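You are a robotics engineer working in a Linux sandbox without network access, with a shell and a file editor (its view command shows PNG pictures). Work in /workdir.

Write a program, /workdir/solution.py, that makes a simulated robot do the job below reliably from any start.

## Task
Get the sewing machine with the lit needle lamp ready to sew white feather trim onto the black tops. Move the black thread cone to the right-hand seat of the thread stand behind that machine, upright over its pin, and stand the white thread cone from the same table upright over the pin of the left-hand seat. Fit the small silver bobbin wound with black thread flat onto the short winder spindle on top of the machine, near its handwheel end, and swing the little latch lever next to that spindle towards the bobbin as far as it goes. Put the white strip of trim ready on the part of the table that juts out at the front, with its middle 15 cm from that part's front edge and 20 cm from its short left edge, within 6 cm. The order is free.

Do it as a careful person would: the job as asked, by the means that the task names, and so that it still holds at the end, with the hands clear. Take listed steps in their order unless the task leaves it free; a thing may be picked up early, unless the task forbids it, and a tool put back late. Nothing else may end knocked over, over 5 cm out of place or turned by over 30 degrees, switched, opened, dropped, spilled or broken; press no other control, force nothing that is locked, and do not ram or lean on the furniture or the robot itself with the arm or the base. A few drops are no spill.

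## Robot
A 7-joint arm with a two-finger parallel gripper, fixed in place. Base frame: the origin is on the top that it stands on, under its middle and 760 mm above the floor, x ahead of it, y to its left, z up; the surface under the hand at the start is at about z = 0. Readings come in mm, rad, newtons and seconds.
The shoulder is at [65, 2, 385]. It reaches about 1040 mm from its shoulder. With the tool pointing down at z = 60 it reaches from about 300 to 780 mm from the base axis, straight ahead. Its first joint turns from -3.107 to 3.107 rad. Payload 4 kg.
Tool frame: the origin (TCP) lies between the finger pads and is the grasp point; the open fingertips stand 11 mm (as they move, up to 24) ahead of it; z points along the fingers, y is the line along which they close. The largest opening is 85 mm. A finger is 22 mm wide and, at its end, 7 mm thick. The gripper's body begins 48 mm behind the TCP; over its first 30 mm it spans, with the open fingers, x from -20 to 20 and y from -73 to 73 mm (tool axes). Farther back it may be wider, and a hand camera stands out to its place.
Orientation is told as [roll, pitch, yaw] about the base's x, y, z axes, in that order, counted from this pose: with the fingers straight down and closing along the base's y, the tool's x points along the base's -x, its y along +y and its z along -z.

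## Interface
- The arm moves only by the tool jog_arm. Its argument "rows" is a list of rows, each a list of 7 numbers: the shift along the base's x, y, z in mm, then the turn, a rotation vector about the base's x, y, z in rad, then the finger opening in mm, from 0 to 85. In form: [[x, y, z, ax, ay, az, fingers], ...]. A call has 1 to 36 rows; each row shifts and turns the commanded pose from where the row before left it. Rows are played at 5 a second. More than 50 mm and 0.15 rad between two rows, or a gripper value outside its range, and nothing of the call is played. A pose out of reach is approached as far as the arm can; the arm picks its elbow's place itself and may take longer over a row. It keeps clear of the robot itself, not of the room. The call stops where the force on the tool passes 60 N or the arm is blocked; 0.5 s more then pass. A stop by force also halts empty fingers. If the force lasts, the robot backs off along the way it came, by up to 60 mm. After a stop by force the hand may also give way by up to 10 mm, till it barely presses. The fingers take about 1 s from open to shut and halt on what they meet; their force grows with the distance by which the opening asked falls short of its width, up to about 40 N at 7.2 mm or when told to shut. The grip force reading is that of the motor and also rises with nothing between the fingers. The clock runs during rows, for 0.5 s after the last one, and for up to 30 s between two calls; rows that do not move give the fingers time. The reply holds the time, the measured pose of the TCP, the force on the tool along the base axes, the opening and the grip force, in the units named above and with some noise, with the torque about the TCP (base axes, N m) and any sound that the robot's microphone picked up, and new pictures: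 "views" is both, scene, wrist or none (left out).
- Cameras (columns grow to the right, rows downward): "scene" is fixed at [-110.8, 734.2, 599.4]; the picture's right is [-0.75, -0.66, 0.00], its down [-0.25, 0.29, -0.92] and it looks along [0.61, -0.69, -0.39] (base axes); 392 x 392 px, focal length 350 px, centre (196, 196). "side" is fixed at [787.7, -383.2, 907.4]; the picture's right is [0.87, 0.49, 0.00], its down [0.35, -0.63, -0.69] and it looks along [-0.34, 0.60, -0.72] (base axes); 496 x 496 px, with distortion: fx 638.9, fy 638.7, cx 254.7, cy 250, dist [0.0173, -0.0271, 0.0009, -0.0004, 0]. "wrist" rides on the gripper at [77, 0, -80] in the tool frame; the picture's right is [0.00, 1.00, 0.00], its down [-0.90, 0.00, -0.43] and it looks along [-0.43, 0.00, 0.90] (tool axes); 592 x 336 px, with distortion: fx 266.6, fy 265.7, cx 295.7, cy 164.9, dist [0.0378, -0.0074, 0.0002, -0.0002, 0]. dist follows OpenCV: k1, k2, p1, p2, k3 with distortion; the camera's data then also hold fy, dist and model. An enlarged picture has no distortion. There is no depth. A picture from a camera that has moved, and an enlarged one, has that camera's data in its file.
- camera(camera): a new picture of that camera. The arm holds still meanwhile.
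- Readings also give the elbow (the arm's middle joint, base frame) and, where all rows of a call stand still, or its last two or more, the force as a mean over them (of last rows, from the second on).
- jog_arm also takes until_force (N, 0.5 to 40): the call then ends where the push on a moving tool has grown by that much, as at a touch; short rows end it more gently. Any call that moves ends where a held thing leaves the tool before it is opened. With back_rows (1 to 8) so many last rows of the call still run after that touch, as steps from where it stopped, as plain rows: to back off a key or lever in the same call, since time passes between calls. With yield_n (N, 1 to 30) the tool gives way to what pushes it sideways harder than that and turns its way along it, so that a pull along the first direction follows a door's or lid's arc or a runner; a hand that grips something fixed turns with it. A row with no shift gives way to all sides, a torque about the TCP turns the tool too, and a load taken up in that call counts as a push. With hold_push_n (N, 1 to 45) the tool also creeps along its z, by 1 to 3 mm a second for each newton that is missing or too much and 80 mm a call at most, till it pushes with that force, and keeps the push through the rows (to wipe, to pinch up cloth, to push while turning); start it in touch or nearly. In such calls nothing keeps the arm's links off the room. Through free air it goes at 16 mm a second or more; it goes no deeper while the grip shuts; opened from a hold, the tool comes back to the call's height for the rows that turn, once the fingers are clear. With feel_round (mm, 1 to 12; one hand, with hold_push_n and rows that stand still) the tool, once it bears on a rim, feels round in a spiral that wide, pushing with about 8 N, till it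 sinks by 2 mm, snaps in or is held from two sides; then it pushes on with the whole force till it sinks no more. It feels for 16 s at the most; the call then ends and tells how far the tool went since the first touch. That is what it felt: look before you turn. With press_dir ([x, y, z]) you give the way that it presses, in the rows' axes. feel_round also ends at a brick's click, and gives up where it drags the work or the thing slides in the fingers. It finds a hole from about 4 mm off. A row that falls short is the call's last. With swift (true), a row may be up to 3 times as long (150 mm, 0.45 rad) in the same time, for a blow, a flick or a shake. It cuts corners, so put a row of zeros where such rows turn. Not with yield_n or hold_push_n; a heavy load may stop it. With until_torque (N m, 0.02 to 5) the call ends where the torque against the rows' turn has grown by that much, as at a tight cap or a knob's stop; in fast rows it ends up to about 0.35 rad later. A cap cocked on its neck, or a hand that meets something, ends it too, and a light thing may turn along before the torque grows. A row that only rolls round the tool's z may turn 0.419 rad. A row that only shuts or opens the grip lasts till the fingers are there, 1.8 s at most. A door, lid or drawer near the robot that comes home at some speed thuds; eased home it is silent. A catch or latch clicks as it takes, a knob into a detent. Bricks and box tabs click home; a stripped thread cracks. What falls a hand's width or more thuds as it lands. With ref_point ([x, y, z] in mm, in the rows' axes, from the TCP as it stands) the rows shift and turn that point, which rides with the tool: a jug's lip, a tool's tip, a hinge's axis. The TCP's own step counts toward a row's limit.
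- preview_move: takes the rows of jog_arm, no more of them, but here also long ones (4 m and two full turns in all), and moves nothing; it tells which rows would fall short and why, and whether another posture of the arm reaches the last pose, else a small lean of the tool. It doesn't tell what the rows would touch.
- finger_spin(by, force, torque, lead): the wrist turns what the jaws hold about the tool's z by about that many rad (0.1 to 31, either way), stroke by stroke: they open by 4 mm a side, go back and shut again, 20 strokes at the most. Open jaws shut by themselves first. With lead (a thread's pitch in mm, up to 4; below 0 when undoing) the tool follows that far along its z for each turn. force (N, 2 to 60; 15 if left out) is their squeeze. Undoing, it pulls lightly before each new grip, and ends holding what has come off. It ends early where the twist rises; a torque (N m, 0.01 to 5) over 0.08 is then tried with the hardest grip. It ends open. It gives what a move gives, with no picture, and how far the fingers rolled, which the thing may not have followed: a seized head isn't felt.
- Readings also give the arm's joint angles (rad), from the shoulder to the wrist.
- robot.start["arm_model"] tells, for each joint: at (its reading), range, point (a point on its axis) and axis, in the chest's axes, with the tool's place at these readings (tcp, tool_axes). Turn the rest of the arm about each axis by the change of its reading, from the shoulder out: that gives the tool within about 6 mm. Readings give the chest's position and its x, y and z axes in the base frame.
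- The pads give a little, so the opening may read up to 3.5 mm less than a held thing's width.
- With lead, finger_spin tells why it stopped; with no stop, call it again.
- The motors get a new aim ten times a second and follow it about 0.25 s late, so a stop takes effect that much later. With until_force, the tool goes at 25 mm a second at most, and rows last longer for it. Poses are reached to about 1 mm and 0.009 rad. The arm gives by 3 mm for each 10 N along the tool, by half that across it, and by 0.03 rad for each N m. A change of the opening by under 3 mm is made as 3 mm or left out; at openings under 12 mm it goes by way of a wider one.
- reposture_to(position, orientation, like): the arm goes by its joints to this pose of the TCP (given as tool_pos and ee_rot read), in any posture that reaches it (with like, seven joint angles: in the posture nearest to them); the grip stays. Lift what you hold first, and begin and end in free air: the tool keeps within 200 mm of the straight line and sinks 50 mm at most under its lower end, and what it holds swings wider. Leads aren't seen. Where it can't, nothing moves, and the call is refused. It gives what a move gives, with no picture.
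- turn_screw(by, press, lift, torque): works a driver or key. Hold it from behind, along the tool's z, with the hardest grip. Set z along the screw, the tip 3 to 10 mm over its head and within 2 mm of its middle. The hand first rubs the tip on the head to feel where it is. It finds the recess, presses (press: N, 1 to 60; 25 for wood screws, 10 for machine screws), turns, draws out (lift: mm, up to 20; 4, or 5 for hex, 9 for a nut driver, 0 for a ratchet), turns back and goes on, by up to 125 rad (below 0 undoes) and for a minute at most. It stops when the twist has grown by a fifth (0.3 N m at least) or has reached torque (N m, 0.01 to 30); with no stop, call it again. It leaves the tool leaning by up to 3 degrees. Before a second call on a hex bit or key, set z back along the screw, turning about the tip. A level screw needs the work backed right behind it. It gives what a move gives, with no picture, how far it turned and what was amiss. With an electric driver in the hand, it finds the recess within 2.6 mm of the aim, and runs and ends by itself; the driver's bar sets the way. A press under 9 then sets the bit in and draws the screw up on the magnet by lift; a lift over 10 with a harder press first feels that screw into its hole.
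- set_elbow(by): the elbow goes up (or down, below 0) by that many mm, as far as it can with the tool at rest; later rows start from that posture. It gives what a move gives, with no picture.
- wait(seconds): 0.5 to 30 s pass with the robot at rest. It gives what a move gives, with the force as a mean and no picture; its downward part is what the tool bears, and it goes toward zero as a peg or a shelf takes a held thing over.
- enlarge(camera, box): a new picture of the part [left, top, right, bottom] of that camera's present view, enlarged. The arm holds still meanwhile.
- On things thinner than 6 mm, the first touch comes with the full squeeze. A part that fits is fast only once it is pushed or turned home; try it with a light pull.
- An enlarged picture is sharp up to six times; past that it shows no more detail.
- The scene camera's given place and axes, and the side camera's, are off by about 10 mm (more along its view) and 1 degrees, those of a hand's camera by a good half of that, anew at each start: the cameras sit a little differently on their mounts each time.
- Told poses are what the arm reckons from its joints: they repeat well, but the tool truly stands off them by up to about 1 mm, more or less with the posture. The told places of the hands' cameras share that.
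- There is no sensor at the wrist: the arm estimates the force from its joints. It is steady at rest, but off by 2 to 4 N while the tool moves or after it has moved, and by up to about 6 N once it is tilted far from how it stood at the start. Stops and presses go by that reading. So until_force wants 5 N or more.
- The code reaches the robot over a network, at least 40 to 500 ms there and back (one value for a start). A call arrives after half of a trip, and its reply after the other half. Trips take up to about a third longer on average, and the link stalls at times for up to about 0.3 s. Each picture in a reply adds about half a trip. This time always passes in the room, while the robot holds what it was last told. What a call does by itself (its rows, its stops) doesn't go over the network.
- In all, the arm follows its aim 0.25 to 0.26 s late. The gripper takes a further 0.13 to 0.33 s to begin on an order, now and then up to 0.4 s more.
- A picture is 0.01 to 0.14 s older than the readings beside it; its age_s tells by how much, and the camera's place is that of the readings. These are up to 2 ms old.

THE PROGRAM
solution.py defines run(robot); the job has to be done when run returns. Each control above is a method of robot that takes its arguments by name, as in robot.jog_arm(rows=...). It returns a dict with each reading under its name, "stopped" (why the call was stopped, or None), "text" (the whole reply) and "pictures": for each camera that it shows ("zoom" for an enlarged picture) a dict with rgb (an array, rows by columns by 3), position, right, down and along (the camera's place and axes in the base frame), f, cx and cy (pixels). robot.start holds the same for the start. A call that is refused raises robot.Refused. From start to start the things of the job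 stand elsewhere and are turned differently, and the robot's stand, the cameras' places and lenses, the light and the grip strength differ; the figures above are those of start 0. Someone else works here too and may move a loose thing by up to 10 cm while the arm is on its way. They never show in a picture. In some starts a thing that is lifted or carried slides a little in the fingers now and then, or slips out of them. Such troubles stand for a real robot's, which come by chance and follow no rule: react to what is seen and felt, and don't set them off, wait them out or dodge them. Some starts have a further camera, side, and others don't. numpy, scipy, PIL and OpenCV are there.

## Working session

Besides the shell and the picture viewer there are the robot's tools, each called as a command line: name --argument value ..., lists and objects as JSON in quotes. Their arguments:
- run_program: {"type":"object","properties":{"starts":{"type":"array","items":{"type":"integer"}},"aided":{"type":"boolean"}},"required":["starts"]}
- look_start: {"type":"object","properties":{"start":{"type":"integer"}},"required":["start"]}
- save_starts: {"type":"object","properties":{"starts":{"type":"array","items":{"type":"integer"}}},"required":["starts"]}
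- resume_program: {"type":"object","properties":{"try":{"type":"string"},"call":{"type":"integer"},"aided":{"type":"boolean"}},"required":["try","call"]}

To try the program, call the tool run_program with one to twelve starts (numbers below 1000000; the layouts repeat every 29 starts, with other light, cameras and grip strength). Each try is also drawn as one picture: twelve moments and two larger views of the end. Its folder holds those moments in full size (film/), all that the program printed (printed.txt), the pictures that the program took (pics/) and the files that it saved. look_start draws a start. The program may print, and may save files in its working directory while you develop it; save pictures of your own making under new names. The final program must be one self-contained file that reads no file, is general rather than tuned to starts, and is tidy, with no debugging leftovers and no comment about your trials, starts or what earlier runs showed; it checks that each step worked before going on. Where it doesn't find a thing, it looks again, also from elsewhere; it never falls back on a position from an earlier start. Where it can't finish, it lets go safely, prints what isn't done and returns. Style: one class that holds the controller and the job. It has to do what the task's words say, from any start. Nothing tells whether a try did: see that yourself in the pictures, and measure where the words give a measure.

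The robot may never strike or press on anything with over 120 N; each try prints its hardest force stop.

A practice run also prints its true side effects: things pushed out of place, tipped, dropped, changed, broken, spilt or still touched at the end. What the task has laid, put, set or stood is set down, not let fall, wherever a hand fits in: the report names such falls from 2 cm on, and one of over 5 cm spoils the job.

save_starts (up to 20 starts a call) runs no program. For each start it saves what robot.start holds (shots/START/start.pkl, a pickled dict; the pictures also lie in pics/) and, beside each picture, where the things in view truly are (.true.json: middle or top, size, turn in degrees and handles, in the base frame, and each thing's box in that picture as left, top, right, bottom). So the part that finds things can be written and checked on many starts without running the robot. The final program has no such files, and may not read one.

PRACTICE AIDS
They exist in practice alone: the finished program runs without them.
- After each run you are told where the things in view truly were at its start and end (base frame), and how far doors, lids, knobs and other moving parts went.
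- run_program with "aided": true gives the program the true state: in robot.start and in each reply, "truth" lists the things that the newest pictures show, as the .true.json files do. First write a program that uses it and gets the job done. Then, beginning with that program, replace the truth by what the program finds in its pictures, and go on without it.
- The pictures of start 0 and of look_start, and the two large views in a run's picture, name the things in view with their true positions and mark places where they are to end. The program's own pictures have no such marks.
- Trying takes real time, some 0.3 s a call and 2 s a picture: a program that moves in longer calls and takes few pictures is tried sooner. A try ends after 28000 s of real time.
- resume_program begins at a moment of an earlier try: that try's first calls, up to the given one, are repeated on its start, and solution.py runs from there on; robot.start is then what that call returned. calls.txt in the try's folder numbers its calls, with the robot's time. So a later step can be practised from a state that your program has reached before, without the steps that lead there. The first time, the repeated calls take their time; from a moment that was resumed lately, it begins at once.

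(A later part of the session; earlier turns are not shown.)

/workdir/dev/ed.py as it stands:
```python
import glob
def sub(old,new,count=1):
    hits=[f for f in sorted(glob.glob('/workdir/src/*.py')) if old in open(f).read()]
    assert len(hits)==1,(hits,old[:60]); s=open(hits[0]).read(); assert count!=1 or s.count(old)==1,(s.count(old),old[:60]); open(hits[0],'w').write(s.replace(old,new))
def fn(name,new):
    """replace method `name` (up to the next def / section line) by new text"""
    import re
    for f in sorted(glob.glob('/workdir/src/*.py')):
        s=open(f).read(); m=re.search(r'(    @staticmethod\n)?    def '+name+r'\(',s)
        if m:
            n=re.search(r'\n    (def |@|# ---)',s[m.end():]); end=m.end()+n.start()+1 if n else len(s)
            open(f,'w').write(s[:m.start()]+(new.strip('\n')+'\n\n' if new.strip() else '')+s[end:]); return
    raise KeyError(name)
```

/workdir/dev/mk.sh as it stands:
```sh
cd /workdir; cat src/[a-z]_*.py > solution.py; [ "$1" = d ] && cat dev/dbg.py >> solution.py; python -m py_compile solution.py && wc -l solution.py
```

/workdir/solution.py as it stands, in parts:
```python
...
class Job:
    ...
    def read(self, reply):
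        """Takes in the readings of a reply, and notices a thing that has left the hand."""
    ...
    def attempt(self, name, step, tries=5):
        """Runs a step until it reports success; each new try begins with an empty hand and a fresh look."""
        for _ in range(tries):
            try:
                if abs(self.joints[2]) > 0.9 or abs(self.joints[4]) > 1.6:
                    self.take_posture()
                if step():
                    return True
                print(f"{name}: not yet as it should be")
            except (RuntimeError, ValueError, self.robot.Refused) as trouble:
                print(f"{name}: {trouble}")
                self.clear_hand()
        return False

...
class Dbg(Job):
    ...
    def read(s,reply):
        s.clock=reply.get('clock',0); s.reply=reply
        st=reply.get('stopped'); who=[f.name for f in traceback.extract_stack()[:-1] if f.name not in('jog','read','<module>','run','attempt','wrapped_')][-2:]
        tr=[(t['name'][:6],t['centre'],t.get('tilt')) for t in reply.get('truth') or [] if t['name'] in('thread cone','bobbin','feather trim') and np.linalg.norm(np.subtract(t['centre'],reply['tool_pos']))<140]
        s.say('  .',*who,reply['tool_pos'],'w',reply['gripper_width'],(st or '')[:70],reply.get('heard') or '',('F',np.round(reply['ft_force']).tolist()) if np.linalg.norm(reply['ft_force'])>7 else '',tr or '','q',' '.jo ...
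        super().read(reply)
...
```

```bash
cd /workdir/dev; python - <<'E'
from ed import *
sub("except (RuntimeError, ValueError, self.robot.Refused) as trouble:","except (RuntimeError, ValueError, IndexError, cv2.error, self.robot.Refused) as trouble:")
E
cd ..; sh dev/mk.sh; awk 'length>120' solution.py; python -m pyflakes solution.py 2>&1 | head; python - <<'E'
import re,ast
s=open('/workdir/solution.py').read(); t=ast.parse(s)
names=[n.name for n in ast.walk(t) if isinstance(n,ast.FunctionDef)]+[x.id for n in t.body if isinstance(n,ast.Assign) for x in ast.walk(n.targets[0]) if isinstance(x,ast.Name)]
print('unused',[n for n in names if len(re.findall(r'\b'+n+r'\b',s))<2])
print('classes',[n.name for n in t.body if isinstance(n,ast.ClassDef)])
print(re.findall(r'.*(?:truth|open\(|pickle|trial|debug|start \d).*',s))
E
grep -n "#" solution.py | cut -c1-170; cp -r src dev/bak/src_055; md5sum solution.py
```

```text
1116 solution.py
python3.13: No module named pyflakes
unused ['__init__']
classes ['Job']
['        ends = [(angle * np.linalg.norm(end - view.origin), end) for angle, end in ends if self.is_open(end, 40)]', '                if self.is_open(spot) and level_distance(spot, view.origin) < 280]', '        spine = (drop > 0.04) & (drop > 0.6 * cv2.dilate(drop, np.ones((15, 15)))) & self.is_open(points, 45)', '            if 120 < np.ptp(along) < 300 and self.is_open(spot):', '    def is_open(self, points, margin=0.0):', '        return [first * FLAT] + spots if first is not None and self.is_open(first, 60) else spots', '                yield from (tube for tube in self.upright_cones_in(views, colour) if self.is_open(tube, 60))', '            elif not self.is_open(spot, -65):']
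17:# The robot.
24:LAST_JOINT_GAP = 12.0        # the last joint cannot bring the tool's yaw this near to the arm's own
26:ROBOT_FOOT = 135.0           # half the width of the plate that it stands on
31:TURNING_PLACE = np.array([450.0, 260.0, 390.0])      # every yaw is in reach here
33:# The things of the job.
35:CONE_TAPER = 0.2             # mm of width for each mm of height
36:TUBE_RADIUS, TUBE_HEIGHT = 14.0, 111.3      # the green tube's end, and its middle's height over the cone's foot
37:LYING_CONE_HEIGHT, LYING_CONE_TILT = 28.0, 97.0      # of its middle over the table, and from upright
41:BOBBIN_PLAY = 0.6            # how far off the spindle's axis the bobbin still slips on
44:MACHINE_FRONT, MACHINE_END = 60.0, 200.0      # the hand keeps so far in front of the winder, or to its right
46:# How they are handled.
48:POLE_DETOUR = 100.0          # cones pass this far in front of the seats, clear of the stand's pole
49:BOBBIN_LEAN, BOBBIN_OPENING, BOBBIN_GRIP_HEIGHT = 8.0, 36.0, 4.4      # the fingertips' height over its underside
50:STEEP_LEAN = 27.0            # keeps the hand off the machine when the fingers work close in front of it
51:TRIM_OPENING, TRIM_PUSH = 50.0, 6.0      # mm and N
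52:TRIM_PLACE, TRIM_TOLERANCE = (200.0, 150.0), 30.0      # from the jutting part's left edge and from its front edge
53:# Views of the winder: yaw from the arm's own, lean, distance, and angle above the lens's axis.
54:# All of them keep the wrist clear of the thread stand's pole.
94:        self.held = None             # the opening with which a thing was gripped, while it is in the hand
95:        self.trail = []              # the poses that the held thing has come by
96:        self.mount = np.zeros(6)     # shift and turn of the hand camera from its told pose, in its own axes
98:        self.opening = WIDE_OPEN     # the opening asked for
99:        self.yaw, self.lean = self.angles[0], -self.angles[1]      # the attitude asked for
103:        self.corner = self.back = self.left = None    # the jutting part's front left corner, and the table's axes
104:        self.facing = None           # the yaw that faces the table's back
105:        self.winder = None           # the middle of the winder's disc
106:        self.latch_at_rest = None    # the yaw of the latch before it is swung
107:        self.latch_force = 18.0      # N; each further push is firmer
108:        self.seats = {}              # the middle of each seat's top
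112:    # ------------------------------------------------------------------ moving
230:    # ------------------------------------------------------------------ looking
268:    # ------------------------------------------------------------------ pictures and their geometry
390:    # ------------------------------------------------------------------ what the pictures show
605:    # ------------------------------------------------------------------ the workplace
700:    # ------------------------------------------------------------------ the cones
831:    # ------------------------------------------------------------------ the bobbin and its latch
974:            # Every move ends a little off by chance, so only half of the last one's miss is made up for.
1027:    # ------------------------------------------------------------------ the trim
1073:    # ------------------------------------------------------------------ the whole job
d129d429ab708ea525d9ff092e97f4bf  solution.py
```

run_program --starts '[149,150,151,152,153,154,155,156,157,158,159,160]' --aided false

```text
start 149: the program ran to its end; ended at 219 s after 154 calls; force stops 0; side effects: none; picture: runs/055_start149/film.png
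truly, at the start (base frame, mm): thread cone middle [725.0, 32.0, 318.0], turned -135.0 degrees; thread stand second seat top [583.0, -67.0, 260.0], turned -135.0 degrees; thread cone middle [349.0, 339.0, 58.0], turned -93.0 degrees; thread stand first seat top [725.0, 32.0, 260.0], turned -135.0 degrees; bobbin middle [432.0, 387.0, 5.0], turned -128.0 degrees; winder spindle top [647.0, 272.0, 226.0], turned -135.0 degrees; bobbin winder latch middle [629.0, 248.0, 233.0], turned to 0.0 degrees (shut 0.0, open 26.0); feather trim middle [212.0, 141.0, 1.0], its own corners [[114.0, 222.0, 1.0], [296.0, 46.0, 2.0], [315.0, 70.0, 1.0], [137.0, 241.0, 1.0]], 100% lying open; sewing table front strip top [134.0, 120.0, 0.0], turned -135.0 degrees
truly, at the end (base frame, mm): thread cone middle [585.0, -68.0, 318.0], turned -135.0 degrees; thread stand second seat top [583.0, -67.0, 260.0], turned -135.0 degrees; thread cone middle [725.0, 31.0, 318.0], turned -93.0 degrees; thread stand first seat top [725.0, 32.0, 260.0], turned -135.0 degrees; bobbin middle [647.0, 272.0, 231.0], turned -128.0 degrees; winder spindle top [647.0, 272.0, 226.0], turned -135.0 degrees; bobbin winder latch middle [635.0, 251.0, 233.0], turned to 26.0 degrees (shut 0.0, open 26.0); feather trim middle [457.0, 414.0, 1.0], its own corners [[372.0, 320.0, 1.0], [557.0, 492.0, 1.0], [535.0, 512.0, 1.0], [354.0, 344.0, 1.0]], 100% lying open; sewing table front strip top [134.0, 120.0, 0.0], turned -135.0 degrees; sew button middle [606.0, 321.0, 176.0], slid to -0.0 (shut 0.0, open 3.0); needle lamp button middle [585.0, 300.0, 176.0], slid to -0.0 (shut 0.0, open 3.0); power switch middle [561.0, 277.0, 176.0], turned to 14.0 degrees (shut -14.0, open 14.0); winder spindle middle [647.0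, 272.0, 225.0], turned to -0.3 degrees (shut 0.0, open 360.0); stitch length dial middle [582.0, 295.0, 98.0], turned to 0.0 degrees (shut -90.0, open 90.0); pre-tension knob middle [760.0, 462.0, 188.0], turned to 90.0 degrees (shut 0.0, open 180.0); handwheel middle [547.0, 172.0, 150.0], turned to 0.0 degrees (shut 0.0, open 360.0)
truly, parts that move: bobbin winder latch turns from 0 (shut) to 26 (open) degrees: 0 at the start, 0 to 26 on the way, 26 at the end; power switch turns from -14 (shut) to 14 (open) degrees: 14 at the start, 14 to 14 on the way, 14 at the end; winder spindle turns from 0 (shut) to 360 (open) degrees: 0 at the start, -0.3 to 0 on the way, -0.3 at the end; needle lamp button slides from 0 (shut) to 3 (open) mm: -0 at the start, -0 to -0 on the way, -0 at the end; handwheel turns from 0 (shut) to 360 (open) degrees: 0 at the start, 0 to 0 on the way, 0 at the end; sew button slides from 0 (shut) to 3 (open) mm: -0 at the start, -0 to -0 on the way, -0 at the end; stitch length dial turns from -90 (shut) to 90 (open) degrees: 0 at the start, 0 to 0 on the way, 0 at the end; reverse lever turns from 0 (shut) to 24 (open) degrees: -0 at the start, -0 to -0 on the way, -0 at the end
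The machine is ready.

start 150: the program ran to its end; ended at 338 s after 234 calls; force stops 0; side effects: bobbin black on the floor; picture: runs/055_start150/film.png
truly, at the start (base frame, mm): thread cone middle [725.0, 32.0, 318.0], turned -135.0 degrees; thread stand second seat top [583.0, -67.0, 260.0], turned -135.0 degrees; thread cone middle [279.0, 371.0, 58.0], turned 79.0 degrees; thread stand first seat top [725.0, 32.0, 260.0], turned -135.0 degrees; bobbin middle [367.0, 401.0, 5.0], turned 79.0 degrees; winder spindle top [647.0, 272.0, 226.0], turned -135.0 degrees; bobbin winder latch middle [629.0, 248.0, 233.0], turned to 0.0 degrees (shut 0.0, open 26.0); feather trim middle [212.0, 141.0, 1.0], its own corners [[114.0, 222.0, 1.0], [296.0, 46.0, 2.0], [315.0, 70.0, 1.0], [137.0, 241.0, 1.0]], 100% lying open; sewing table front strip top [134.0, 120.0, 0.0], turned -135.0 degrees
truly, at the end (base frame, mm): thread cone middle [585.0, -69.0, 318.0], turned -135.0 degrees; thread stand second seat top [583.0, -67.0, 260.0], turned -135.0 degrees; thread cone middle [727.0, 29.0, 318.0], turned 79.0 degrees; thread stand first seat top [725.0, 32.0, 260.0], turned -135.0 degrees; bobbin middle [-103.0, 550.0, -755.0], turned -92.0 degrees; winder spindle top [647.0, 272.0, 226.0], turned -135.0 degrees; bobbin winder latch middle [635.0, 251.0, 233.0], turned to 26.0 degrees (shut 0.0, open 26.0); feather trim middle [456.0, 414.0, 1.0], its own corners [[372.0, 318.0, 1.0], [555.0, 492.0, 1.0], [533.0, 512.0, 1.0], [354.0, 342.0, 1.0]], 100% lying open; sewing table front strip top [134.0, 120.0, 0.0], turned -135.0 degrees; sew button middle [606.0, 321.0, 176.0], slid to -0.0 (shut 0.0, open 3.0); needle lamp button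 middle [585.0, 300.0, 176.0], slid to -0.0 (shut 0.0, open 3.0); power switch middle [561.0, 277.0, 176.0], turned to 14.0 degrees (shut -14.0, open 14.0); winder spindle middle [647.0, 272.0, 225.0], turned to 0.0 degrees (shut 0.0, open 360.0); stitch length dial middle [582.0, 295.0, 98.0], turned to -0.0 degrees (shut -90.0, open 90.0); pre-tension knob middle [760.0, 462.0, 188.0], turned to 90.0 degrees (shut 0.0, open 180.0); handwheel middle [547.0, 172.0, 150.0], turned to 0.0 degrees (shut 0.0, open 360.0)
truly, parts that move: bobbin winder latch turns from 0 (shut) to 26 (open) degrees: 0 at the start, 0 to 26 on the way, 26 at the end; power switch turns from -14 (shut) to 14 (open) degrees: 14 at the start, 14 to 14 on the way, 14 at the end; winder spindle turns from 0 (shut) to 360 (open) degrees: 0 at the start, 0 to 0 on the way, 0 at the end; needle lamp button slides from 0 (shut) to 3 (open) mm: -0 at the start, -0 to -0 on the way, -0 at the end; handwheel turns from 0 (shut) to 360 (open) degrees: 0 at the start, 0 to 0 on the way, 0 at the end; sew button slides from 0 (shut) to 3 (open) mm: -0 at the start, -0 to -0 on the way, -0 at the end; stitch length dial turns from -90 (shut) to 90 (open) degrees: 0 at the start, 0 to 0 on the way, -0 at the end; pre-tension knob turns from 0 (shut) to 180 (open) degrees: 90 at the start, 90 to 90 on the way, 90 at the end
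the bobbin: it slipped out of the fingers
the bobbin: it is not to be seen
the bobbin: it is not to be seen
the bobbin: it is not to be seen
the bobbin: it is not to be seen
Not done: the bobbin.

start 151: the program ran to its end; ended at 219 s after 152 calls; force stops 0; side effects: none; picture: runs/055_start151/film.png
truly, at the start (base frame, mm): thread cone middle [760.0, 67.0, 318.0], turned -135.0 degrees; thread stand second seat top [619.0, -32.0, 260.0], turned -135.0 degrees; thread cone middle [334.0, 360.0, 58.0], turned 165.0 degrees; thread stand first seat top [760.0, 67.0, 260.0], turned -135.0 degrees; bobbin middle [391.0, 453.0, 5.0], turned -109.0 degrees; winder spindle top [682.0, 308.0, 226.0], turned -135.0 degrees; bobbin winder latch middle [664.0, 283.0, 233.0], turned to 0.0 degrees (shut 0.0, open 26.0); feather trim middle [247.0, 177.0, 1.0], its own corners [[149.0, 257.0, 1.0], [332.0, 82.0, 2.0], [350.0, 106.0, 1.0], [172.0, 276.0, 1.0]], 100% lying open; sewing table front strip top [170.0, 156.0, 0.0], turned -135.0 degrees
truly, at the end (base frame, mm): thread cone middle [622.0, -34.0, 318.0], turned -135.0 degrees; thread stand second seat top [619.0, -32.0, 260.0], turned -135.0 degrees; thread cone middle [762.0, 67.0, 318.0], turned 165.0 degrees; thread stand first seat top [760.0, 67.0, 260.0], turned -135.0 degrees; bobbin middle [682.0, 308.0, 231.0], turned -113.0 degrees; winder spindle top [682.0, 308.0, 226.0], turned -135.0 degrees; bobbin winder latch middle [670.0, 286.0, 233.0], turned to 26.0 degrees (shut 0.0, open 26.0); feather trim middle [496.0, 453.0, 1.0], its own corners [[408.0, 363.0, 1.0], [600.0, 523.0, 1.0], [580.0, 545.0, 1.0], [391.0, 388.0, 1.0]], 100% lying open; sewing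 table front strip top [170.0, 156.0, 0.0], turned -135.0 degrees; power switch middle [596.0, 312.0, 176.0], turned to 14.0 degrees (shut -14.0, open 14.0); needle lamp button middle [621.0, 335.0, 176.0], slid to -0.0 (shut 0.0, open 3.0); sew button middle [641.0, 356.0, 176.0], slid to -0.0 (shut 0.0, open 3.0); winder spindle middle [682.0, 308.0, 225.0], turned to -0.2 degrees (shut 0.0, open 360.0); handwheel middle [582.0, 207.0, 150.0], turned to 0.0 degrees (shut 0.0, open 360.0); stitch length dial middle [617.0, 331.0, 98.0], turned to 0.0 degrees (shut -90.0, open 90.0); reverse lever middle [588.0, 332.0, 56.0], turned to -0.0 degrees (shut 0.0, open 24.0)
truly, parts that move: bobbin winder latch turns from 0 (shut) to 26 (open) degrees: 0 at the start, 0 to 26 on the way, 26 at the end; power switch turns from -14 (shut) to 14 (open) degrees: 14 at the start, 14 to 14 on the way, 14 at the end; handwheel turns from 0 (shut) to 360 (open) degrees: 0 at the start, 0 to 0 on the way, 0 at the end; winder spindle turns from 0 (shut) to 360 (open) degrees: 0 at the start, -0.2 to 0.5 on the way, -0.2 at the end; needle lamp button slides from 0 (shut) to 3 (open) mm: -0 at the start, -0 to -0 on the way, -0 at the end; sew button slides from 0 (shut) to 3 (open) mm: -0 at the start, -0 to -0 on the way, -0 at the end; stitch length dial turns from -90 (shut) to 90 (open) degrees: 0 at the start, 0 to 0 on the way, 0 at the end; pre-tension knob turns from 0 (shut) to 180 (open) degrees: 90 at the start, 90 to 90 on the way, 90 at the end
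The machine is ready.

start 152: the program ran to its end; ended at 236 s after 154 calls; force stops 0; side effects: none; picture: runs/055_start152/film.png
truly, at the start (base frame, mm): thread cone middle [725.0, 32.0, 318.0], turned -135.0 degrees; thread stand second seat top [583.0, -67.0, 260.0], turned -135.0 degrees; thread cone middle [361.0, 337.0, 58.0], turned 49.0 degrees; thread stand first seat top [725.0, 32.0, 260.0], turned -135.0 degrees; bobbin middle [446.0, 318.0, 5.0], turned -64.0 degrees; winder spindle top [647.0, 272.0, 226.0], turned -135.0 degrees; bobbin winder latch middle [629.0, 248.0, 233.0], turned to 0.0 degrees (shut 0.0, open 26.0); feather trim middle [212.0, 141.0, 1.0], its own corners [[114.0, 222.0, 1.0], [296.0, 46.0, 2.0], [315.0, 70.0, 1.0], [137.0, 241.0, 1.0]], 100% lying open; sewing table front strip top [134.0, 120.0, 0.0], turned -135.0 degrees; winder spindle middle [647.0, 272.0, 225.0], turned to 0.0 degrees (shut 0.0, open 360.0); power switch middle [561.0, 277.0, 176.0], turned to 14.0 degrees (shut -14.0, open 14.0); handwheel middle [547.0, 172.0, 150.0], turned to 0.0 degrees (shut 0.0, open 360.0); needle lamp button middle [585.0, 300.0, 176.0], slid to -0.0 (shut 0.0, open 3.0); sew button middle [606.0, 321.0, 176.0], slid to -0.0 (shut 0.0, open 3.0)
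truly, at the end (base frame, mm): thread cone middle [584.0, -67.0, 318.0], turned -135.0 degrees; thread stand second seat top [583.0, -67.0, 260.0], turned -135.0 degrees; thread cone middle [726.0, 32.0, 318.0], turned 49.0 degrees; thread stand first seat top [725.0, 32.0, 260.0], turned -135.0 degrees; bobbin middle [648.0, 273.0, 231.0], turned -68.0 degrees; winder spindle top [647.0, 272.0, 226.0], turned -135.0 degrees; bobbin winder latch middle [635.0, 251.0, 233.0], turned to 26.0 degrees (shut 0.0, open 26.0); feather trim middle [457.0, 416.0, 1.0], its own corners [[371.0, 323.0, 1.0], [557.0, 493.0, 1.0], [535.0, 513.0, 1.0], [353.0, 347.0, 1.0]], 100% lying open; sewing table front strip top [134.0, 120.0, 0.0], turned -135.0 degrees; sew button middle [606.0, 321.0, 176.0], slid to -0.0 (shut 0.0, open 3.0); needle lamp button middle [585.0, 300.0, 176.0], slid to -0.0 (shut 0.0, open 3.0); power switch middle [561.0, 277.0, 176.0], turned to 14.0 degrees (shut -14.0, open 14.0); winder spindle middle [647.0, 272.0, 225.0], turned to -0.9 degrees (shut 0.0, open 360.0); stitch length dial middle [582.0, 295.0, 98.0], turned to 0.0 degrees (shut -90.0, open 90.0); pre-tension knob middle [760.0, 462.0, 188.0], turned to 90.0 degrees (shut 0.0, open 180.0); handwheel middle [547.0, 172.0, 150.0], turned to 0.0 degrees (shut 0.0, open 360.0)
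truly, parts that move: bobbin winder latch turns from 0 (shut) to 26 (open) degrees: 0 at the start, 0 to 26 on the way, 26 at the end; winder spindle turns from 0 (shut) to 360 (open) degrees: 0 at the start, -0.9 to 0 on the way, -0.9 at the end; power switch turns from -14 (shut) to 14 (open) degrees: 14 at the start, 14 to 14 on the way, 14 at the end; handwheel turns from 0 (shut) to 360 (open) degrees: 0 at the start, 0 to 0 on the way, 0 at the end; needle lamp button slides from 0 (shut) to 3 (open) mm: -0 at the start, -0 to -0 on the way, -0 at the end; sew button slides from 0 (shut) to 3 (open) mm: -0 at the start, -0 to -0 on the way, -0 at the end; stitch length dial turns from -90 (shut) to 90 (open) degrees: 0 at the start, 0 to 0 on the way, 0 at the end; reverse lever turns from 0 (shut) to 24 (open) degrees: -0 at the start, -0 to -0 on the way, -0 at the end
The machine is ready.

start 153: the program ran to its end; ended at 267 s after 158 calls; force stops 0; side effects: none; picture: runs/055_start153/film.png
truly, at the start (base frame, mm): thread cone middle [725.0, 32.0, 318.0], turned -135.0 degrees; thread stand second seat top [583.0, -67.0, 260.0], turned -135.0 degrees; thread cone middle [317.0, 397.0, 58.0], turned -180.0 degrees; thread stand first seat top [725.0, 32.0, 260.0], turned -135.0 degrees; bobbin middle [394.0, 435.0, 5.0], turned 152.0 degrees; winder spindle top [647.0, 272.0, 226.0], turned -135.0 degrees; bobbin winder latch middle [629.0, 248.0, 233.0], turned to 0.0 degrees (shut 0.0, open 26.0); feather trim middle [212.0, 141.0, 1.0], its own corners [[114.0, 222.0, 1.0], [296.0, 46.0, 2.0], [315.0, 70.0, 1.0], [137.0, 241.0, 1.0]], 100% lying open; sewing table front strip top [134.0, 120.0, 0.0], turned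 -135.0 degrees; handwheel middle [547.0, 172.0, 150.0], turned to 0.0 degrees (shut 0.0, open 360.0); power switch middle [561.0, 277.0, 176.0], turned to 14.0 degrees (shut -14.0, open 14.0)
truly, at the end (base frame, mm): thread cone middle [583.0, -70.0, 318.0], turned -135.0 degrees; thread stand second seat top [583.0, -67.0, 260.0], turned -135.0 degrees; thread cone middle [725.0, 31.0, 318.0], turned -179.0 degrees; thread stand first seat top [725.0, 32.0, 260.0], turned -135.0 degrees; bobbin middle [647.0, 272.0, 231.0], turned 157.0 degrees; winder spindle top [647.0, 272.0, 226.0], turned -135.0 degrees; bobbin winder latch middle [635.0, 251.0, 233.0], turned to 26.0 degrees (shut 0.0, open 26.0); feather trim middle [454.0, 412.0, 1.0], its own corners [[369.0, 318.0, 1.0], [555.0, 488.0, 1.0], [533.0, 509.0, 1.0], [351.0, 343.0, 1.0]], 100% lying open; sewing table front strip top [134.0, 120.0, 0.0], turned -135.0 degrees; sew button middle [606.0, 321.0, 176.0], slid to -0.0 (shut 0.0, open 3.0); needle lamp button middle [585.0, 300.0, 176.0], slid to -0.0 (shut 0.0, open 3.0); power switch middle [561.0, 277.0, 176.0], turned to 14.0 degrees (shut -14.0, open 14.0); winder spindle middle [647.0, 272.0, 225.0], turned to 4.3 degrees (shut 0.0, open 360.0); stitch length dial middle [582.0, 295.0, 98.0], turned to 0.0 degrees (shut -90.0, open 90.0); pre-tension knob middle [760.0, 462.0, 188.0], turned to 90.0 degrees (shut 0.0, open 180.0); handwheel middle [547.0, 172.0, 150.0], turned to 0.0 degrees (shut 0.0, open 360.0)
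truly, parts that move: bobbin winder latch turns from 0 (shut) to 26 (open) degrees: 0 at the start, 0 to 26 on the way, 26 at the end; handwheel turns from 0 (shut) to 360 (open) degrees: 0 at the start, 0 to 0 on the way, 0 at the end; power switch turns from -14 (shut) to 14 (open) degrees: 14 at the start, 14 to 14 on the way, 14 at the end; winder spindle turns from 0 (shut) to 360 (open) degrees: 0 at the start, 0 to 4.3 on the way, 4.3 at the end; needle lamp button slides from 0 (shut) to 3 (open) mm: -0 at the start, -0 to -0 on the way, -0 at the end; sew button slides from 0 (shut) to 3 (open) mm: -0 at the start, -0 to -0 on the way, -0 at the end; stitch length dial turns from -90 (shut) to 90 (open) degrees: 0 at the start, 0 to 0 on the way, 0 at the end; pre-tension knob turns from 0 (shut) to 180 (open) degrees: 90 at the start, 90 to 90 on the way, 90 at the end
The machine is ready.

start 154: the program ran to its end; ended at 224 s after 158 calls; force stops 0; side effects: none; picture: runs/055_start154/film.png
truly, at the start (base frame, mm): thread cone middle [725.0, 32.0, 318.0], turned -135.0 degrees; thread stand second seat top [583.0, -67.0, 260.0], turned -135.0 degrees; thread cone middle [372.0, 249.0, 58.0], turned -24.0 degrees; thread stand first seat top [725.0, 32.0, 260.0], turned -135.0 degrees; bobbin middle [343.0, 401.0, 5.0], turned -105.0 degrees; winder spindle top [647.0, 272.0, 226.0], turned -135.0 degrees; bobbin winder latch middle [629.0, 248.0, 233.0], turned to 0.0 degrees (shut 0.0, open 26.0); feather trim middle [212.0, 141.0, 1.0], its own corners [[114.0, 222.0, 1.0], [296.0, 46.0, 2.0], [315.0, 70.0, 1.0], [137.0, 241.0, 1.0]], 100% lying open; sewing table front strip top [134.0, 120.0, 0.0], turned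 -135.0 degrees; handwheel middle [547.0, 172.0, 150.0], turned to 0.0 degrees (shut 0.0, open 360.0)
truly, at the end (base frame, mm): thread cone middle [584.0, -68.0, 318.0], turned -135.0 degrees; thread stand second seat top [583.0, -67.0, 260.0], turned -135.0 degrees; thread cone middle [726.0, 30.0, 318.0], turned -24.0 degrees; thread stand first seat top [725.0, 32.0, 260.0], turned -135.0 degrees; bobbin middle [647.0, 273.0, 231.0], turned -114.0 degrees; winder spindle top [647.0, 272.0, 226.0], turned -135.0 degrees; bobbin winder latch middle [635.0, 251.0, 233.0], turned to 26.0 degrees (shut 0.0, open 26.0); feather trim middle [458.0, 414.0, 1.0], its own corners [[373.0, 320.0, 1.0], [558.0, 492.0, 1.0], [535.0, 512.0, 1.0], [355.0, 344.0, 1.0]], 100% lying open; sewing table front strip top [134.0, 120.0, 0.0], turned -135.0 degrees; sew button middle [606.0, 321.0, 176.0], slid to -0.0 (shut 0.0, open 3.0); needle lamp button middle [585.0, 300.0, 176.0], slid to -0.0 (shut 0.0, open 3.0); power switch middle [561.0, 277.0, 176.0], turned to 14.0 degrees (shut -14.0, open 14.0); winder spindle middle [647.0, 272.0, 225.0], turned to 5.7 degrees (shut 0.0, open 360.0); stitch length dial middle [582.0, 295.0, 98.0], turned to 0.0 degrees (shut -90.0, open 90.0); pre-tension knob middle [760.0, 462.0, 188.0], turned to 90.0 degrees (shut 0.0, open 180.0); handwheel middle [547.0, 172.0, 150.0], turned to 0.0 degrees (shut 0.0, open 360.0)
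truly, parts that move: bobbin winder latch turns from 0 (shut) to 26 (open) degrees: 0 at the start, 0 to 26 on the way, 26 at the end; handwheel turns from 0 (shut) to 360 (open) degrees: 0 at the start, 0 to 0 on the way, 0 at the end; power switch turns from -14 (shut) to 14 (open) degrees: 14 at the start, 14 to 14 on the way, 14 at the end; winder spindle turns from 0 (shut) to 360 (open) degrees: 0 at the start, 0 to 5.8 on the way, 5.7 at the end; needle lamp button slides from 0 (shut) to 3 (open) mm: -0 at the start, -0 to -0 on the way, -0 at the end; sew button slides from 0 (shut) to 3 (open) mm: -0 at the start, -0 to -0 on the way, -0 at the end; stitch length dial turns from -90 (shut) to 90 (open) degrees: 0 at the start, 0 to 0 on the way, 0 at the end; pre-tension knob turns from 0 (shut) to 180 (open) degrees: 90 at the start, 90 to 90 on the way, 90 at the end
The machine is ready.

start 155: the program ran to its end; ended at 257 s after 154 calls; force stops 0; side effects: none; picture: runs/055_start155/film.png
truly, at the start (base frame, mm): thread cone middle [725.0, 32.0, 318.0], turned -135.0 degrees; thread stand second seat top [583.0, -67.0, 260.0], turned -135.0 degrees; thread cone middle [403.0, 269.0, 58.0], turned -42.0 degrees; thread stand first seat top [725.0, 32.0, 260.0], turned -135.0 degrees; bobbin middle [448.0, 314.0, 5.0], turned 131.0 degrees; winder spindle top [647.0, 272.0, 226.0], turned -135.0 degrees; bobbin winder latch middle [629.0, 248.0, 233.0], turned to 0.0 degrees (shut 0.0, open 26.0); feather trim middle [212.0, 141.0, 1.0], its own corners [[114.0, 222.0, 1.0], [296.0, 46.0, 2.0], [315.0, 70.0, 1.0], [137.0, 241.0, 1.0]], 100% lying open; sewing table front strip top [134.0, 120.0, 0.0], turned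 -135.0 degrees; handwheel middle [547.0, 172.0, 150.0], turned to 0.0 degrees (shut 0.0, open 360.0); winder spindle middle [647.0, 272.0, 225.0], turned to 0.0 degrees (shut 0.0, open 360.0); power switch middle [561.0, 277.0, 176.0], turned to 14.0 degrees (shut -14.0, open 14.0); needle lamp button middle [585.0, 300.0, 176.0], slid to -0.0 (shut 0.0, open 3.0); sew button middle [606.0, 321.0, 176.0], slid to -0.0 (shut 0.0, open 3.0)
truly, at the end (base frame, mm): thread cone middle [583.0, -63.0, 318.0], turned -135.0 degrees; thread stand second seat top [583.0, -67.0, 260.0], turned -135.0 degrees; thread cone middle [728.0, 30.0, 318.0], turned -42.0 degrees; thread stand first seat top [725.0, 32.0, 260.0], turned -135.0 degrees; bobbin middle [647.0, 272.0, 231.0], turned 131.0 degrees; winder spindle top [647.0, 272.0, 226.0], turned -135.0 degrees; bobbin winder latch middle [635.0, 251.0, 233.0], turned to 26.0 degrees (shut 0.0, open 26.0); feather trim middle [458.0, 413.0, 1.0], its own corners [[372.0, 321.0, 1.0], [560.0, 489.0, 1.0], [538.0, 509.0, 1.0], [354.0, 345.0, 1.0]], 100% lying open; sewing table front strip top [134.0, 120.0, 0.0], turned -135.0 degrees; sew button middle [606.0, 321.0, 176.0], slid to -0.0 (shut 0.0, open 3.0); needle lamp button middle [585.0, 300.0, 176.0], slid to -0.0 (shut 0.0, open 3.0); power switch middle [561.0, 277.0, 176.0], turned to 14.0 degrees (shut -14.0, open 14.0); winder spindle middle [647.0, 272.0, 225.0], turned to -3.2 degrees (shut 0.0, open 360.0); stitch length dial middle [582.0, 295.0, 98.0], turned to 0.0 degrees (shut -90.0, open 90.0); pre-tension knob middle [760.0, 462.0, 188.0], turned to 90.0 degrees (shut 0.0, open 180.0); handwheel middle [547.0, 172.0, 150.0], turned to 0.0 degrees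 (shut 0.0, open 360.0)
truly, parts that move: bobbin winder latch turns from 0 (shut) to 26 (open) degrees: 0 at the start, 0 to 26 on the way, 26 at the end; handwheel turns from 0 (shut) to 360 (open) degrees: 0 at the start, 0 to 0 on the way, 0 at the end; winder spindle turns from 0 (shut) to 360 (open) degrees: 0 at the start, -3.6 to 0 on the way, -3.2 at the end; power switch turns from -14 (shut) to 14 (open) degrees: 14 at the start, 14 to 14 on the way, 14 at the end; needle lamp button slides from 0 (shut) to 3 (open) mm: -0 at the start, -0 to -0 on the way, -0 at the end; sew button slides from 0 (shut) to 3 (open) mm: -0 at the start, -0 to -0 on the way, -0 at the end; stitch length dial turns from -90 (shut) to 90 (open) degrees: 0 at the start, 0 to 0 on the way, 0 at the end; pre-tension knob turns from 0 (shut) to 180 (open) degrees: 90 at the start, 90 to 90 on the way, 90 at the end
The machine is ready.

start 156: the program ran to its end; ended at 228 s after 155 calls; force stops 0; side effects: none; picture: runs/055_start156/film.png
truly, at the start (base frame, mm): thread cone middle [760.0, 67.0, 318.0], turned -135.0 degrees; thread stand second seat top [619.0, -32.0, 260.0], turned -135.0 degrees; thread cone middle [326.0, 377.0, 58.0], turned -152.0 degrees; thread stand first seat top [760.0, 67.0, 260.0], turned -135.0 degrees; bobbin middle [423.0, 399.0, 5.0], turned -75.0 degrees; winder spindle top [682.0, 308.0, 226.0], turned -135.0 degrees; bobbin winder latch middle [664.0, 283.0, 233.0], turned to 0.0 degrees (shut 0.0, open 26.0); feather trim middle [247.0, 177.0, 1.0], its own corners [[149.0, 257.0, 1.0], [332.0, 82.0, 2.0], [350.0, 106.0, 1.0], [172.0, 276.0, 1.0]], 100% lying open; sewing table front strip top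 [170.0, 156.0, 0.0], turned -135.0 degrees
truly, at the end (base frame, mm): thread cone middle [618.0, -32.0, 318.0], turned -135.0 degrees; thread stand second seat top [619.0, -32.0, 260.0], turned -135.0 degrees; thread cone middle [762.0, 64.0, 318.0], turned -152.0 degrees; thread stand first seat top [760.0, 67.0, 260.0], turned -135.0 degrees; bobbin middle [682.0, 308.0, 231.0], turned -69.0 degrees; winder spindle top [682.0, 308.0, 226.0], turned -135.0 degrees; bobbin winder latch middle [670.0, 286.0, 233.0], turned to 26.0 degrees (shut 0.0, open 26.0); feather trim middle [492.0, 450.0, 1.0], its own corners [[408.0, 356.0, 1.0], [592.0, 528.0, 1.0], [569.0, 548.0, 1.0], [390.0, 380.0, 1.0]], 100% lying open; sewing table front strip top [170.0, 156.0, 0.0], turned -135.0 degrees; power switch middle [596.0, 312.0, 176.0], turned to 14.0 degrees (shut -14.0, open 14.0); needle lamp button middle [621.0, 335.0, 176.0], slid to -0.0 (shut 0.0, open 3.0); sew button middle [641.0, 356.0, 176.0], slid to -0.0 (shut 0.0, open 3.0); winder spindle middle [682.0, 308.0, 225.0], turned to 4.5 degrees (shut 0.0, open 360.0); handwheel middle [582.0, 207.0, 150.0], turned to 0.0 degrees (shut 0.0, open 360.0); stitch length dial middle [617.0, 331.0, 98.0], turned to 0.0 degrees (shut -90.0, open 90.0); reverse lever middle [588.0, 332.0, 56.0], turned to -0.0 degrees (shut 0.0, open 24.0)
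truly, parts that move: bobbin winder latch turns from 0 (shut) to 26 (open) degrees: 0 at the start, 0 to 26 on the way, 26 at the end; handwheel turns from 0 (shut) to 360 (open) degrees: 0 at the start, 0 to 0 on the way, 0 at the end; power switch turns from -14 (shut) to 14 (open) degrees: 14 at the start, 14 to 14 on the way, 14 at the end; winder spindle turns from 0 (shut) to 360 (open) degrees: 0 at the start, -0.5 to 4.5 on the way, 4.5 at the end; needle lamp button slides from 0 (shut) to 3 (open) mm: -0 at the start, -0 to -0 on the way, -0 at the end; sew button slides from 0 (shut) to 3 (open) mm: -0 at the start, -0 to -0 on the way, -0 at the end; stitch length dial turns from -90 (shut) to 90 (open) degrees: 0 at the start, 0 to 0 on the way, 0 at the end; pre-tension knob turns from 0 (shut) to 180 (open) degrees: 90 at the start, 90 to 90 on the way, 90 at the end
The machine is ready.

start 157: the program ran to its end; ended at 262 s after 154 calls; force stops 0; side effects: none; picture: runs/055_start157/film.png
truly, at the start (base frame, mm): thread cone middle [689.0, -3.0, 318.0], turned -135.0 degrees; thread stand second seat top [548.0, -102.0, 260.0], turned -135.0 degrees; thread cone middle [242.0, 315.0, 58.0], turned -76.0 degrees; thread stand first seat top [689.0, -3.0, 260.0], turned -135.0 degrees; bobbin middle [356.0, 363.0, 5.0], turned 18.0 degrees; winder spindle top [612.0, 237.0, 226.0], turned -135.0 degrees; bobbin winder latch middle [593.0, 212.0, 233.0], turned to 0.0 degrees (shut 0.0, open 26.0); feather trim middle [177.0, 106.0, 1.0], its own corners [[78.0, 186.0, 1.0], [261.0, 11.0, 2.0], [279.0, 35.0, 1.0], [101.0, 206.0, 1.0]], 100% lying open; sewing table front strip top [99.0, 85.0, 0.0], turned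 -135.0 degrees
truly, at the end (base frame, mm): thread cone middle [549.0, -103.0, 318.0], turned -135.0 degrees; thread stand second seat top [548.0, -102.0, 260.0], turned -135.0 degrees; thread cone middle [689.0, -4.0, 318.0], turned -78.0 degrees; thread stand first seat top [689.0, -3.0, 260.0], turned -135.0 degrees; bobbin middle [612.0, 237.0, 231.0], turned 23.0 degrees; winder spindle top [612.0, 237.0, 226.0], turned -135.0 degrees; bobbin winder latch middle [600.0, 215.0, 233.0], turned to 26.0 degrees (shut 0.0, open 26.0); feather trim middle [430.0, 370.0, 2.0], its own corners [[343.0, 297.0, 1.0], [527.0, 367.0, 1.0], [535.0, 395.0, 1.0], [326.0, 321.0, 1.0]], 100% lying open; sewing table front strip top [99.0, 85.0, 0.0], turned -135.0 degrees; sew button middle [570.0, 285.0, 176.0], slid to -0.0 (shut 0.0, open 3.0); needle lamp button middle [550.0, 265.0, 176.0], slid to -0.0 (shut 0.0, open 3.0); power switch middle [525.0, 242.0, 176.0], turned to 14.0 degrees (shut -14.0, open 14.0); winder spindle middle [612.0, 237.0, 225.0], turned to 0.0 degrees (shut 0.0, open 360.0); stitch length dial middle [546.0, 260.0, 98.0], turned to 0.0 degrees (shut -90.0, open 90.0); pre-tension knob middle [725.0, 426.0, 188.0], turned to 90.0 degrees (shut 0.0, open 180.0); handwheel middle [511.0, 137.0, 150.0], turned to 0.0 degrees (shut 0.0, open 360.0)
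truly, parts that move: bobbin winder latch turns from 0 (shut) to 26 (open) degrees: 0 at the start, 0 to 26 on the way, 26 at the end; winder spindle turns from 0 (shut) to 360 (open) degrees: 0 at the start, 0 to 0 on the way, 0 at the end; power switch turns from -14 (shut) to 14 (open) degrees: 14 at the start, 14 to 14 on the way, 14 at the end; needle lamp button slides from 0 (shut) to 3 (open) mm: -0 at the start, -0 to -0 on the way, -0 at the end; sew button slides from 0 (shut) to 3 (open) mm: -0 at the start, -0 to -0 on the way, -0 at the end; handwheel turns from 0 (shut) to 360 (open) degrees: 0 at the start, 0 to 0 on the way, 0 at the end; stitch length dial turns from -90 (shut) to 90 (open) degrees: 0 at the start, 0 to 0 on the way, 0 at the end; pre-tension knob turns from 0 (shut) to 180 (open) degrees: 90 at the start, 90 to 90 on the way, 90 at the end
The machine is ready.

start 158: the program ran to its end; ended at 315 s after 242 calls; force stops 0; side effects: none; picture: runs/055_start158/film.png
truly, at the start (base frame, mm): thread cone middle [760.0, 67.0, 318.0], turned -135.0 degrees; thread stand second seat top [619.0, -32.0, 260.0], turned -135.0 degrees; thread cone middle [407.0, 343.0, 58.0], turned 3.0 degrees; thread stand first seat top [760.0, 67.0, 260.0], turned -135.0 degrees; bobbin middle [493.0, 391.0, 5.0], turned 124.0 degrees; winder spindle top [682.0, 308.0, 226.0], turned -135.0 degrees; bobbin winder latch middle [664.0, 283.0, 233.0], turned to 0.0 degrees (shut 0.0, open 26.0); feather trim middle [248.0, 177.0, 1.0], its own corners [[149.0, 257.0, 1.0], [332.0, 82.0, 2.0], [350.0, 105.0, 1.0], [172.0, 276.0, 1.0]], 100% lying open; sewing table front strip top [170.0, 156.0, 0.0], turned -135.0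 degrees
truly, at the end (base frame, mm): thread cone middle [619.0, -34.0, 318.0], turned -135.0 degrees; thread stand second seat top [619.0, -32.0, 260.0], turned -135.0 degrees; thread cone middle [761.0, 66.0, 318.0], turned 3.0 degrees; thread stand first seat top [760.0, 67.0, 260.0], turned -135.0 degrees; bobbin middle [683.0, 307.0, 231.0], turned 68.0 degrees; winder spindle top [682.0, 308.0, 226.0], turned -135.0 degrees; bobbin winder latch middle [670.0, 286.0, 233.0], turned to 26.0 degrees (shut 0.0, open 26.0); feather trim middle [492.0, 450.0, 1.0], its own corners [[408.0, 357.0, 1.0], [592.0, 528.0, 1.0], [570.0, 548.0, 1.0], [390.0, 381.0, 1.0]], 100% lying open; sewing table front strip top [170.0, 156.0, 0.0], turned -135.0 degrees; power switch middle [596.0, 312.0, 176.0], turned to 14.0 degrees (shut -14.0, open 14.0); needle lamp button middle [621.0, 335.0, 176.0], slid to -0.0 (shut 0.0, open 3.0); sew button middle [641.0, 356.0, 176.0], slid to -0.0 (shut 0.0, open 3.0); winder spindle middle [682.0, 308.0, 225.0], turned to 67.0 degrees (shut 0.0, open 360.0); handwheel middle [582.0, 207.0, 150.0], turned to 0.0 degrees (shut 0.0, open 360.0); stitch length dial middle [617.0, 331.0, 98.0], turned to 0.0 degrees (shut -90.0, open 90.0); reverse lever middle [588.0, 332.0, 56.0], turned to -0.0 degrees (shut 0.0, open 24.0)
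truly, parts that move: bobbin winder latch turns from 0 (shut) to 26 (open) degrees: 0 at the start, 0 to 26 on the way, 26 at the end; power switch turns from -14 (shut) to 14 (open) degrees: 14 at the start, 14 to 14 on the way, 14 at the end; handwheel turns from 0 (shut) to 360 (open) degrees: 0 at the start, 0 to 0 on the way, 0 at the end; winder spindle turns from 0 (shut) to 360 (open) degrees: 0 at the start, 0 to 67 on the way, 67 at the end; needle lamp button slides from 0 (shut) to 3 (open) mm: -0 at the start, -0 to -0 on the way, -0 at the end; sew button slides from 0 (shut) to 3 (open) mm: -0 at the start, -0 to -0 on the way, -0 at the end; stitch length dial turns from -90 (shut) to 90 (open) degrees: 0 at the start, 0 to 0 on the way, 0 at the end; reverse lever turns from 0 (shut) to 24 (open) degrees: -0 at the start, -0 to -0 on the way, -0 at the end
the black cone: it slipped out of the fingers
the bobbin: it slipped out of the fingers
The machine is ready.

start 159: the program ran to its end; ended at 228 s after 153 calls; force stops 0; side effects: none; picture: runs/055_start159/film.png
truly, at the start (base frame, mm): thread cone middle [725.0, 32.0, 318.0], turned -135.0 degrees; thread stand second seat top [583.0, -67.0, 260.0], turned -135.0 degrees; thread cone middle [365.0, 288.0, 58.0], turned 7.0 degrees; thread stand first seat top [725.0, 32.0, 260.0], turned -135.0 degrees; bobbin middle [387.0, 429.0, 5.0], turned 101.0 degrees; winder spindle top [647.0, 272.0, 226.0], turned -135.0 degrees; bobbin winder latch middle [629.0, 248.0, 233.0], turned to 0.0 degrees (shut 0.0, open 26.0); feather trim middle [212.0, 141.0, 1.0], its own corners [[114.0, 222.0, 1.0], [296.0, 46.0, 2.0], [315.0, 70.0, 1.0], [137.0, 241.0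, 1.0]], 100% lying open; sewing table front strip top [134.0, 120.0, 0.0], turned -135.0 degrees; power switch middle [561.0, 277.0, 176.0], turned to 14.0 degrees (shut -14.0, open 14.0); needle lamp button middle [585.0, 300.0, 176.0], slid to -0.0 (shut 0.0, open 3.0); winder spindle middle [647.0, 272.0, 225.0], turned to 0.0 degrees (shut 0.0, open 360.0); sew button middle [606.0, 321.0, 176.0], slid to -0.0 (shut 0.0, open 3.0); handwheel middle [547.0, 172.0, 150.0], turned to 0.0 degrees (shut 0.0, open 360.0); stitch length dial middle [582.0, 295.0, 98.0], turned to 0.0 degrees (shut -90.0, open 90.0)
truly, at the end (base frame, mm): thread cone middle [582.0, -67.0, 318.0], turned -135.0 degrees; thread stand second seat top [583.0, -67.0, 260.0], turned -135.0 degrees; thread cone middle [726.0, 29.0, 318.0], turned 7.0 degrees; thread stand first seat top [725.0, 32.0, 260.0], turned -135.0 degrees; bobbin middle [647.0, 272.0, 231.0], turned 102.0 degrees; winder spindle top [647.0, 272.0, 226.0], turned -135.0 degrees; bobbin winder latch middle [635.0, 251.0, 233.0], turned to 26.0 degrees (shut 0.0, open 26.0); feather trim middle [456.0, 413.0, 1.0], its own corners [[371.0, 320.0, 1.0], [557.0, 490.0, 1.0], [535.0, 510.0, 1.0], [353.0, 344.0, 1.0]], 100% lying open; sewing table front strip top [134.0, 120.0, 0.0], turned -135.0 degrees; sew button middle [606.0, 321.0, 176.0], slid to -0.0 (shut 0.0, open 3.0); needle lamp button middle [585.0, 300.0, 176.0], slid to -0.0 (shut 0.0, open 3.0); power switch middle [561.0, 277.0, 176.0], turned to 14.0 degrees (shut -14.0, open 14.0); winder spindle middle [647.0, 272.0, 225.0], turned to 1.6 degrees (shut 0.0, open 360.0); stitch length dial middle [582.0, 295.0, 98.0], turned to 0.0 degrees (shut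 -90.0, open 90.0); handwheel middle [547.0, 172.0, 150.0], turned to 0.0 degrees (shut 0.0, open 360.0); reverse lever middle [552.0, 297.0, 56.0], turned to -0.0 degrees (shut 0.0, open 24.0)
truly, parts that move: bobbin winder latch turns from 0 (shut) to 26 (open) degrees: 0 at the start, 0 to 26 on the way, 26 at the end; power switch turns from -14 (shut) to 14 (open) degrees: 14 at the start, 14 to 14 on the way, 14 at the end; needle lamp button slides from 0 (shut) to 3 (open) mm: -0 at the start, -0 to -0 on the way, -0 at the end; winder spindle turns from 0 (shut) to 360 (open) degrees: 0 at the start, 0 to 1.6 on the way, 1.6 at the end; sew button slides from 0 (shut) to 3 (open) mm: -0 at the start, -0 to -0 on the way, -0 at the end; handwheel turns from 0 (shut) to 360 (open) degrees: 0 at the start, 0 to 0 on the way, 0 at the end; stitch length dial turns from -90 (shut) to 90 (open) degrees: 0 at the start, 0 to 0 on the way, 0 at the end; reverse lever turns from 0 (shut) to 24 (open) degrees: -0 at the start, -0 to -0 on the way, -0 at the end
The machine is ready.

start 160: the program ran to its end; ended at 276 s after 174 calls; force stops 0; side effects: none; picture: runs/055_start160/film.png
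truly, at the start (base frame, mm): thread cone middle [725.0, 32.0, 318.0], turned -135.0 degrees; thread stand second seat top [583.0, -67.0, 260.0], turned -135.0 degrees; thread cone middle [405.0, 301.0, 58.0], turned 109.0 degrees; thread stand first seat top [725.0, 32.0, 260.0], turned -135.0 degrees; bobbin middle [427.0, 403.0, 5.0], turned -92.0 degrees; winder spindle top [647.0, 272.0, 226.0], turned -135.0 degrees; bobbin winder latch middle [629.0, 248.0, 233.0], turned to 0.0 degrees (shut 0.0, open 26.0); feather trim middle [212.0, 141.0, 1.0], its own corners [[114.0, 222.0, 1.0], [296.0, 46.0, 2.0], [315.0, 70.0, 1.0], [137.0, 241.0, 1.0]], 100% lying open; sewing table front strip top [134.0, 120.0, 0.0], turned -135.0 degrees
truly, at the end (base frame, mm): thread cone middle [586.0, -67.0, 318.0], turned -135.0 degrees; thread stand second seat top [583.0, -67.0, 260.0], turned -135.0 degrees; thread cone middle [725.0, 33.0, 318.0], turned 109.0 degrees; thread stand first seat top [725.0, 32.0, 260.0], turned -135.0 degrees; bobbin middle [647.0, 273.0, 231.0], turned -105.0 degrees; winder spindle top [647.0, 272.0, 226.0], turned -135.0 degrees; bobbin winder latch middle [635.0, 251.0, 233.0], turned to 26.0 degrees (shut 0.0, open 26.0); feather trim middle [458.0, 416.0, 1.0], its own corners [[373.0, 321.0, 1.0], [557.0, 495.0, 1.0], [534.0, 514.0, 1.0], [355.0, 345.0, 1.0]], 100% lying open; sewing table front strip top [134.0, 120.0, 0.0], turned -135.0 degrees; sew button middle [606.0, 321.0, 176.0], slid to -0.0 (shut 0.0, open 3.0); needle lamp button middle [585.0, 300.0, 176.0], slid to -0.0 (shut 0.0, open 3.0); power switch middle [561.0, 277.0, 176.0], turned to 14.0 degrees (shut -14.0, open 14.0); winder spindle middle [647.0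, 272.0, 225.0], turned to -3.1 degrees (shut 0.0, open 360.0); stitch length dial middle [582.0, 295.0, 98.0], turned to 0.0 degrees (shut -90.0, open 90.0); pre-tension knob middle [760.0, 462.0, 188.0], turned to 90.0 degrees (shut 0.0, open 180.0); handwheel middle [547.0, 172.0, 150.0], turned to 0.0 degrees (shut 0.0, open 360.0)
truly, parts that move: bobbin winder latch turns from 0 (shut) to 26 (open) degrees: 0 at the start, 0 to 26 on the way, 26 at the end; power switch turns from -14 (shut) to 14 (open) degrees: 14 at the start, 14 to 14 on the way, 14 at the end; winder spindle turns from 0 (shut) to 360 (open) degrees: 0 at the start, -6.1 to 0 on the way, -3.1 at the end; needle lamp button slides from 0 (shut) to 3 (open) mm: -0 at the start, -0 to -0 on the way, -0 at the end; handwheel turns from 0 (shut) to 360 (open) degrees: 0 at the start, 0 to 0 on the way, 0 at the end; sew button slides from 0 (shut) to 3 (open) mm: -0 at the start, -0 to -0 on the way, -0 at the end; stitch length dial turns from -90 (shut) to 90 (open) degrees: 0 at the start, 0 to 0 on the way, 0 at the end; pre-tension knob turns from 0 (shut) to 180 (open) degrees: 90 at the start, 90 to 90 on the way, 90 at the end
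The machine is ready.
```

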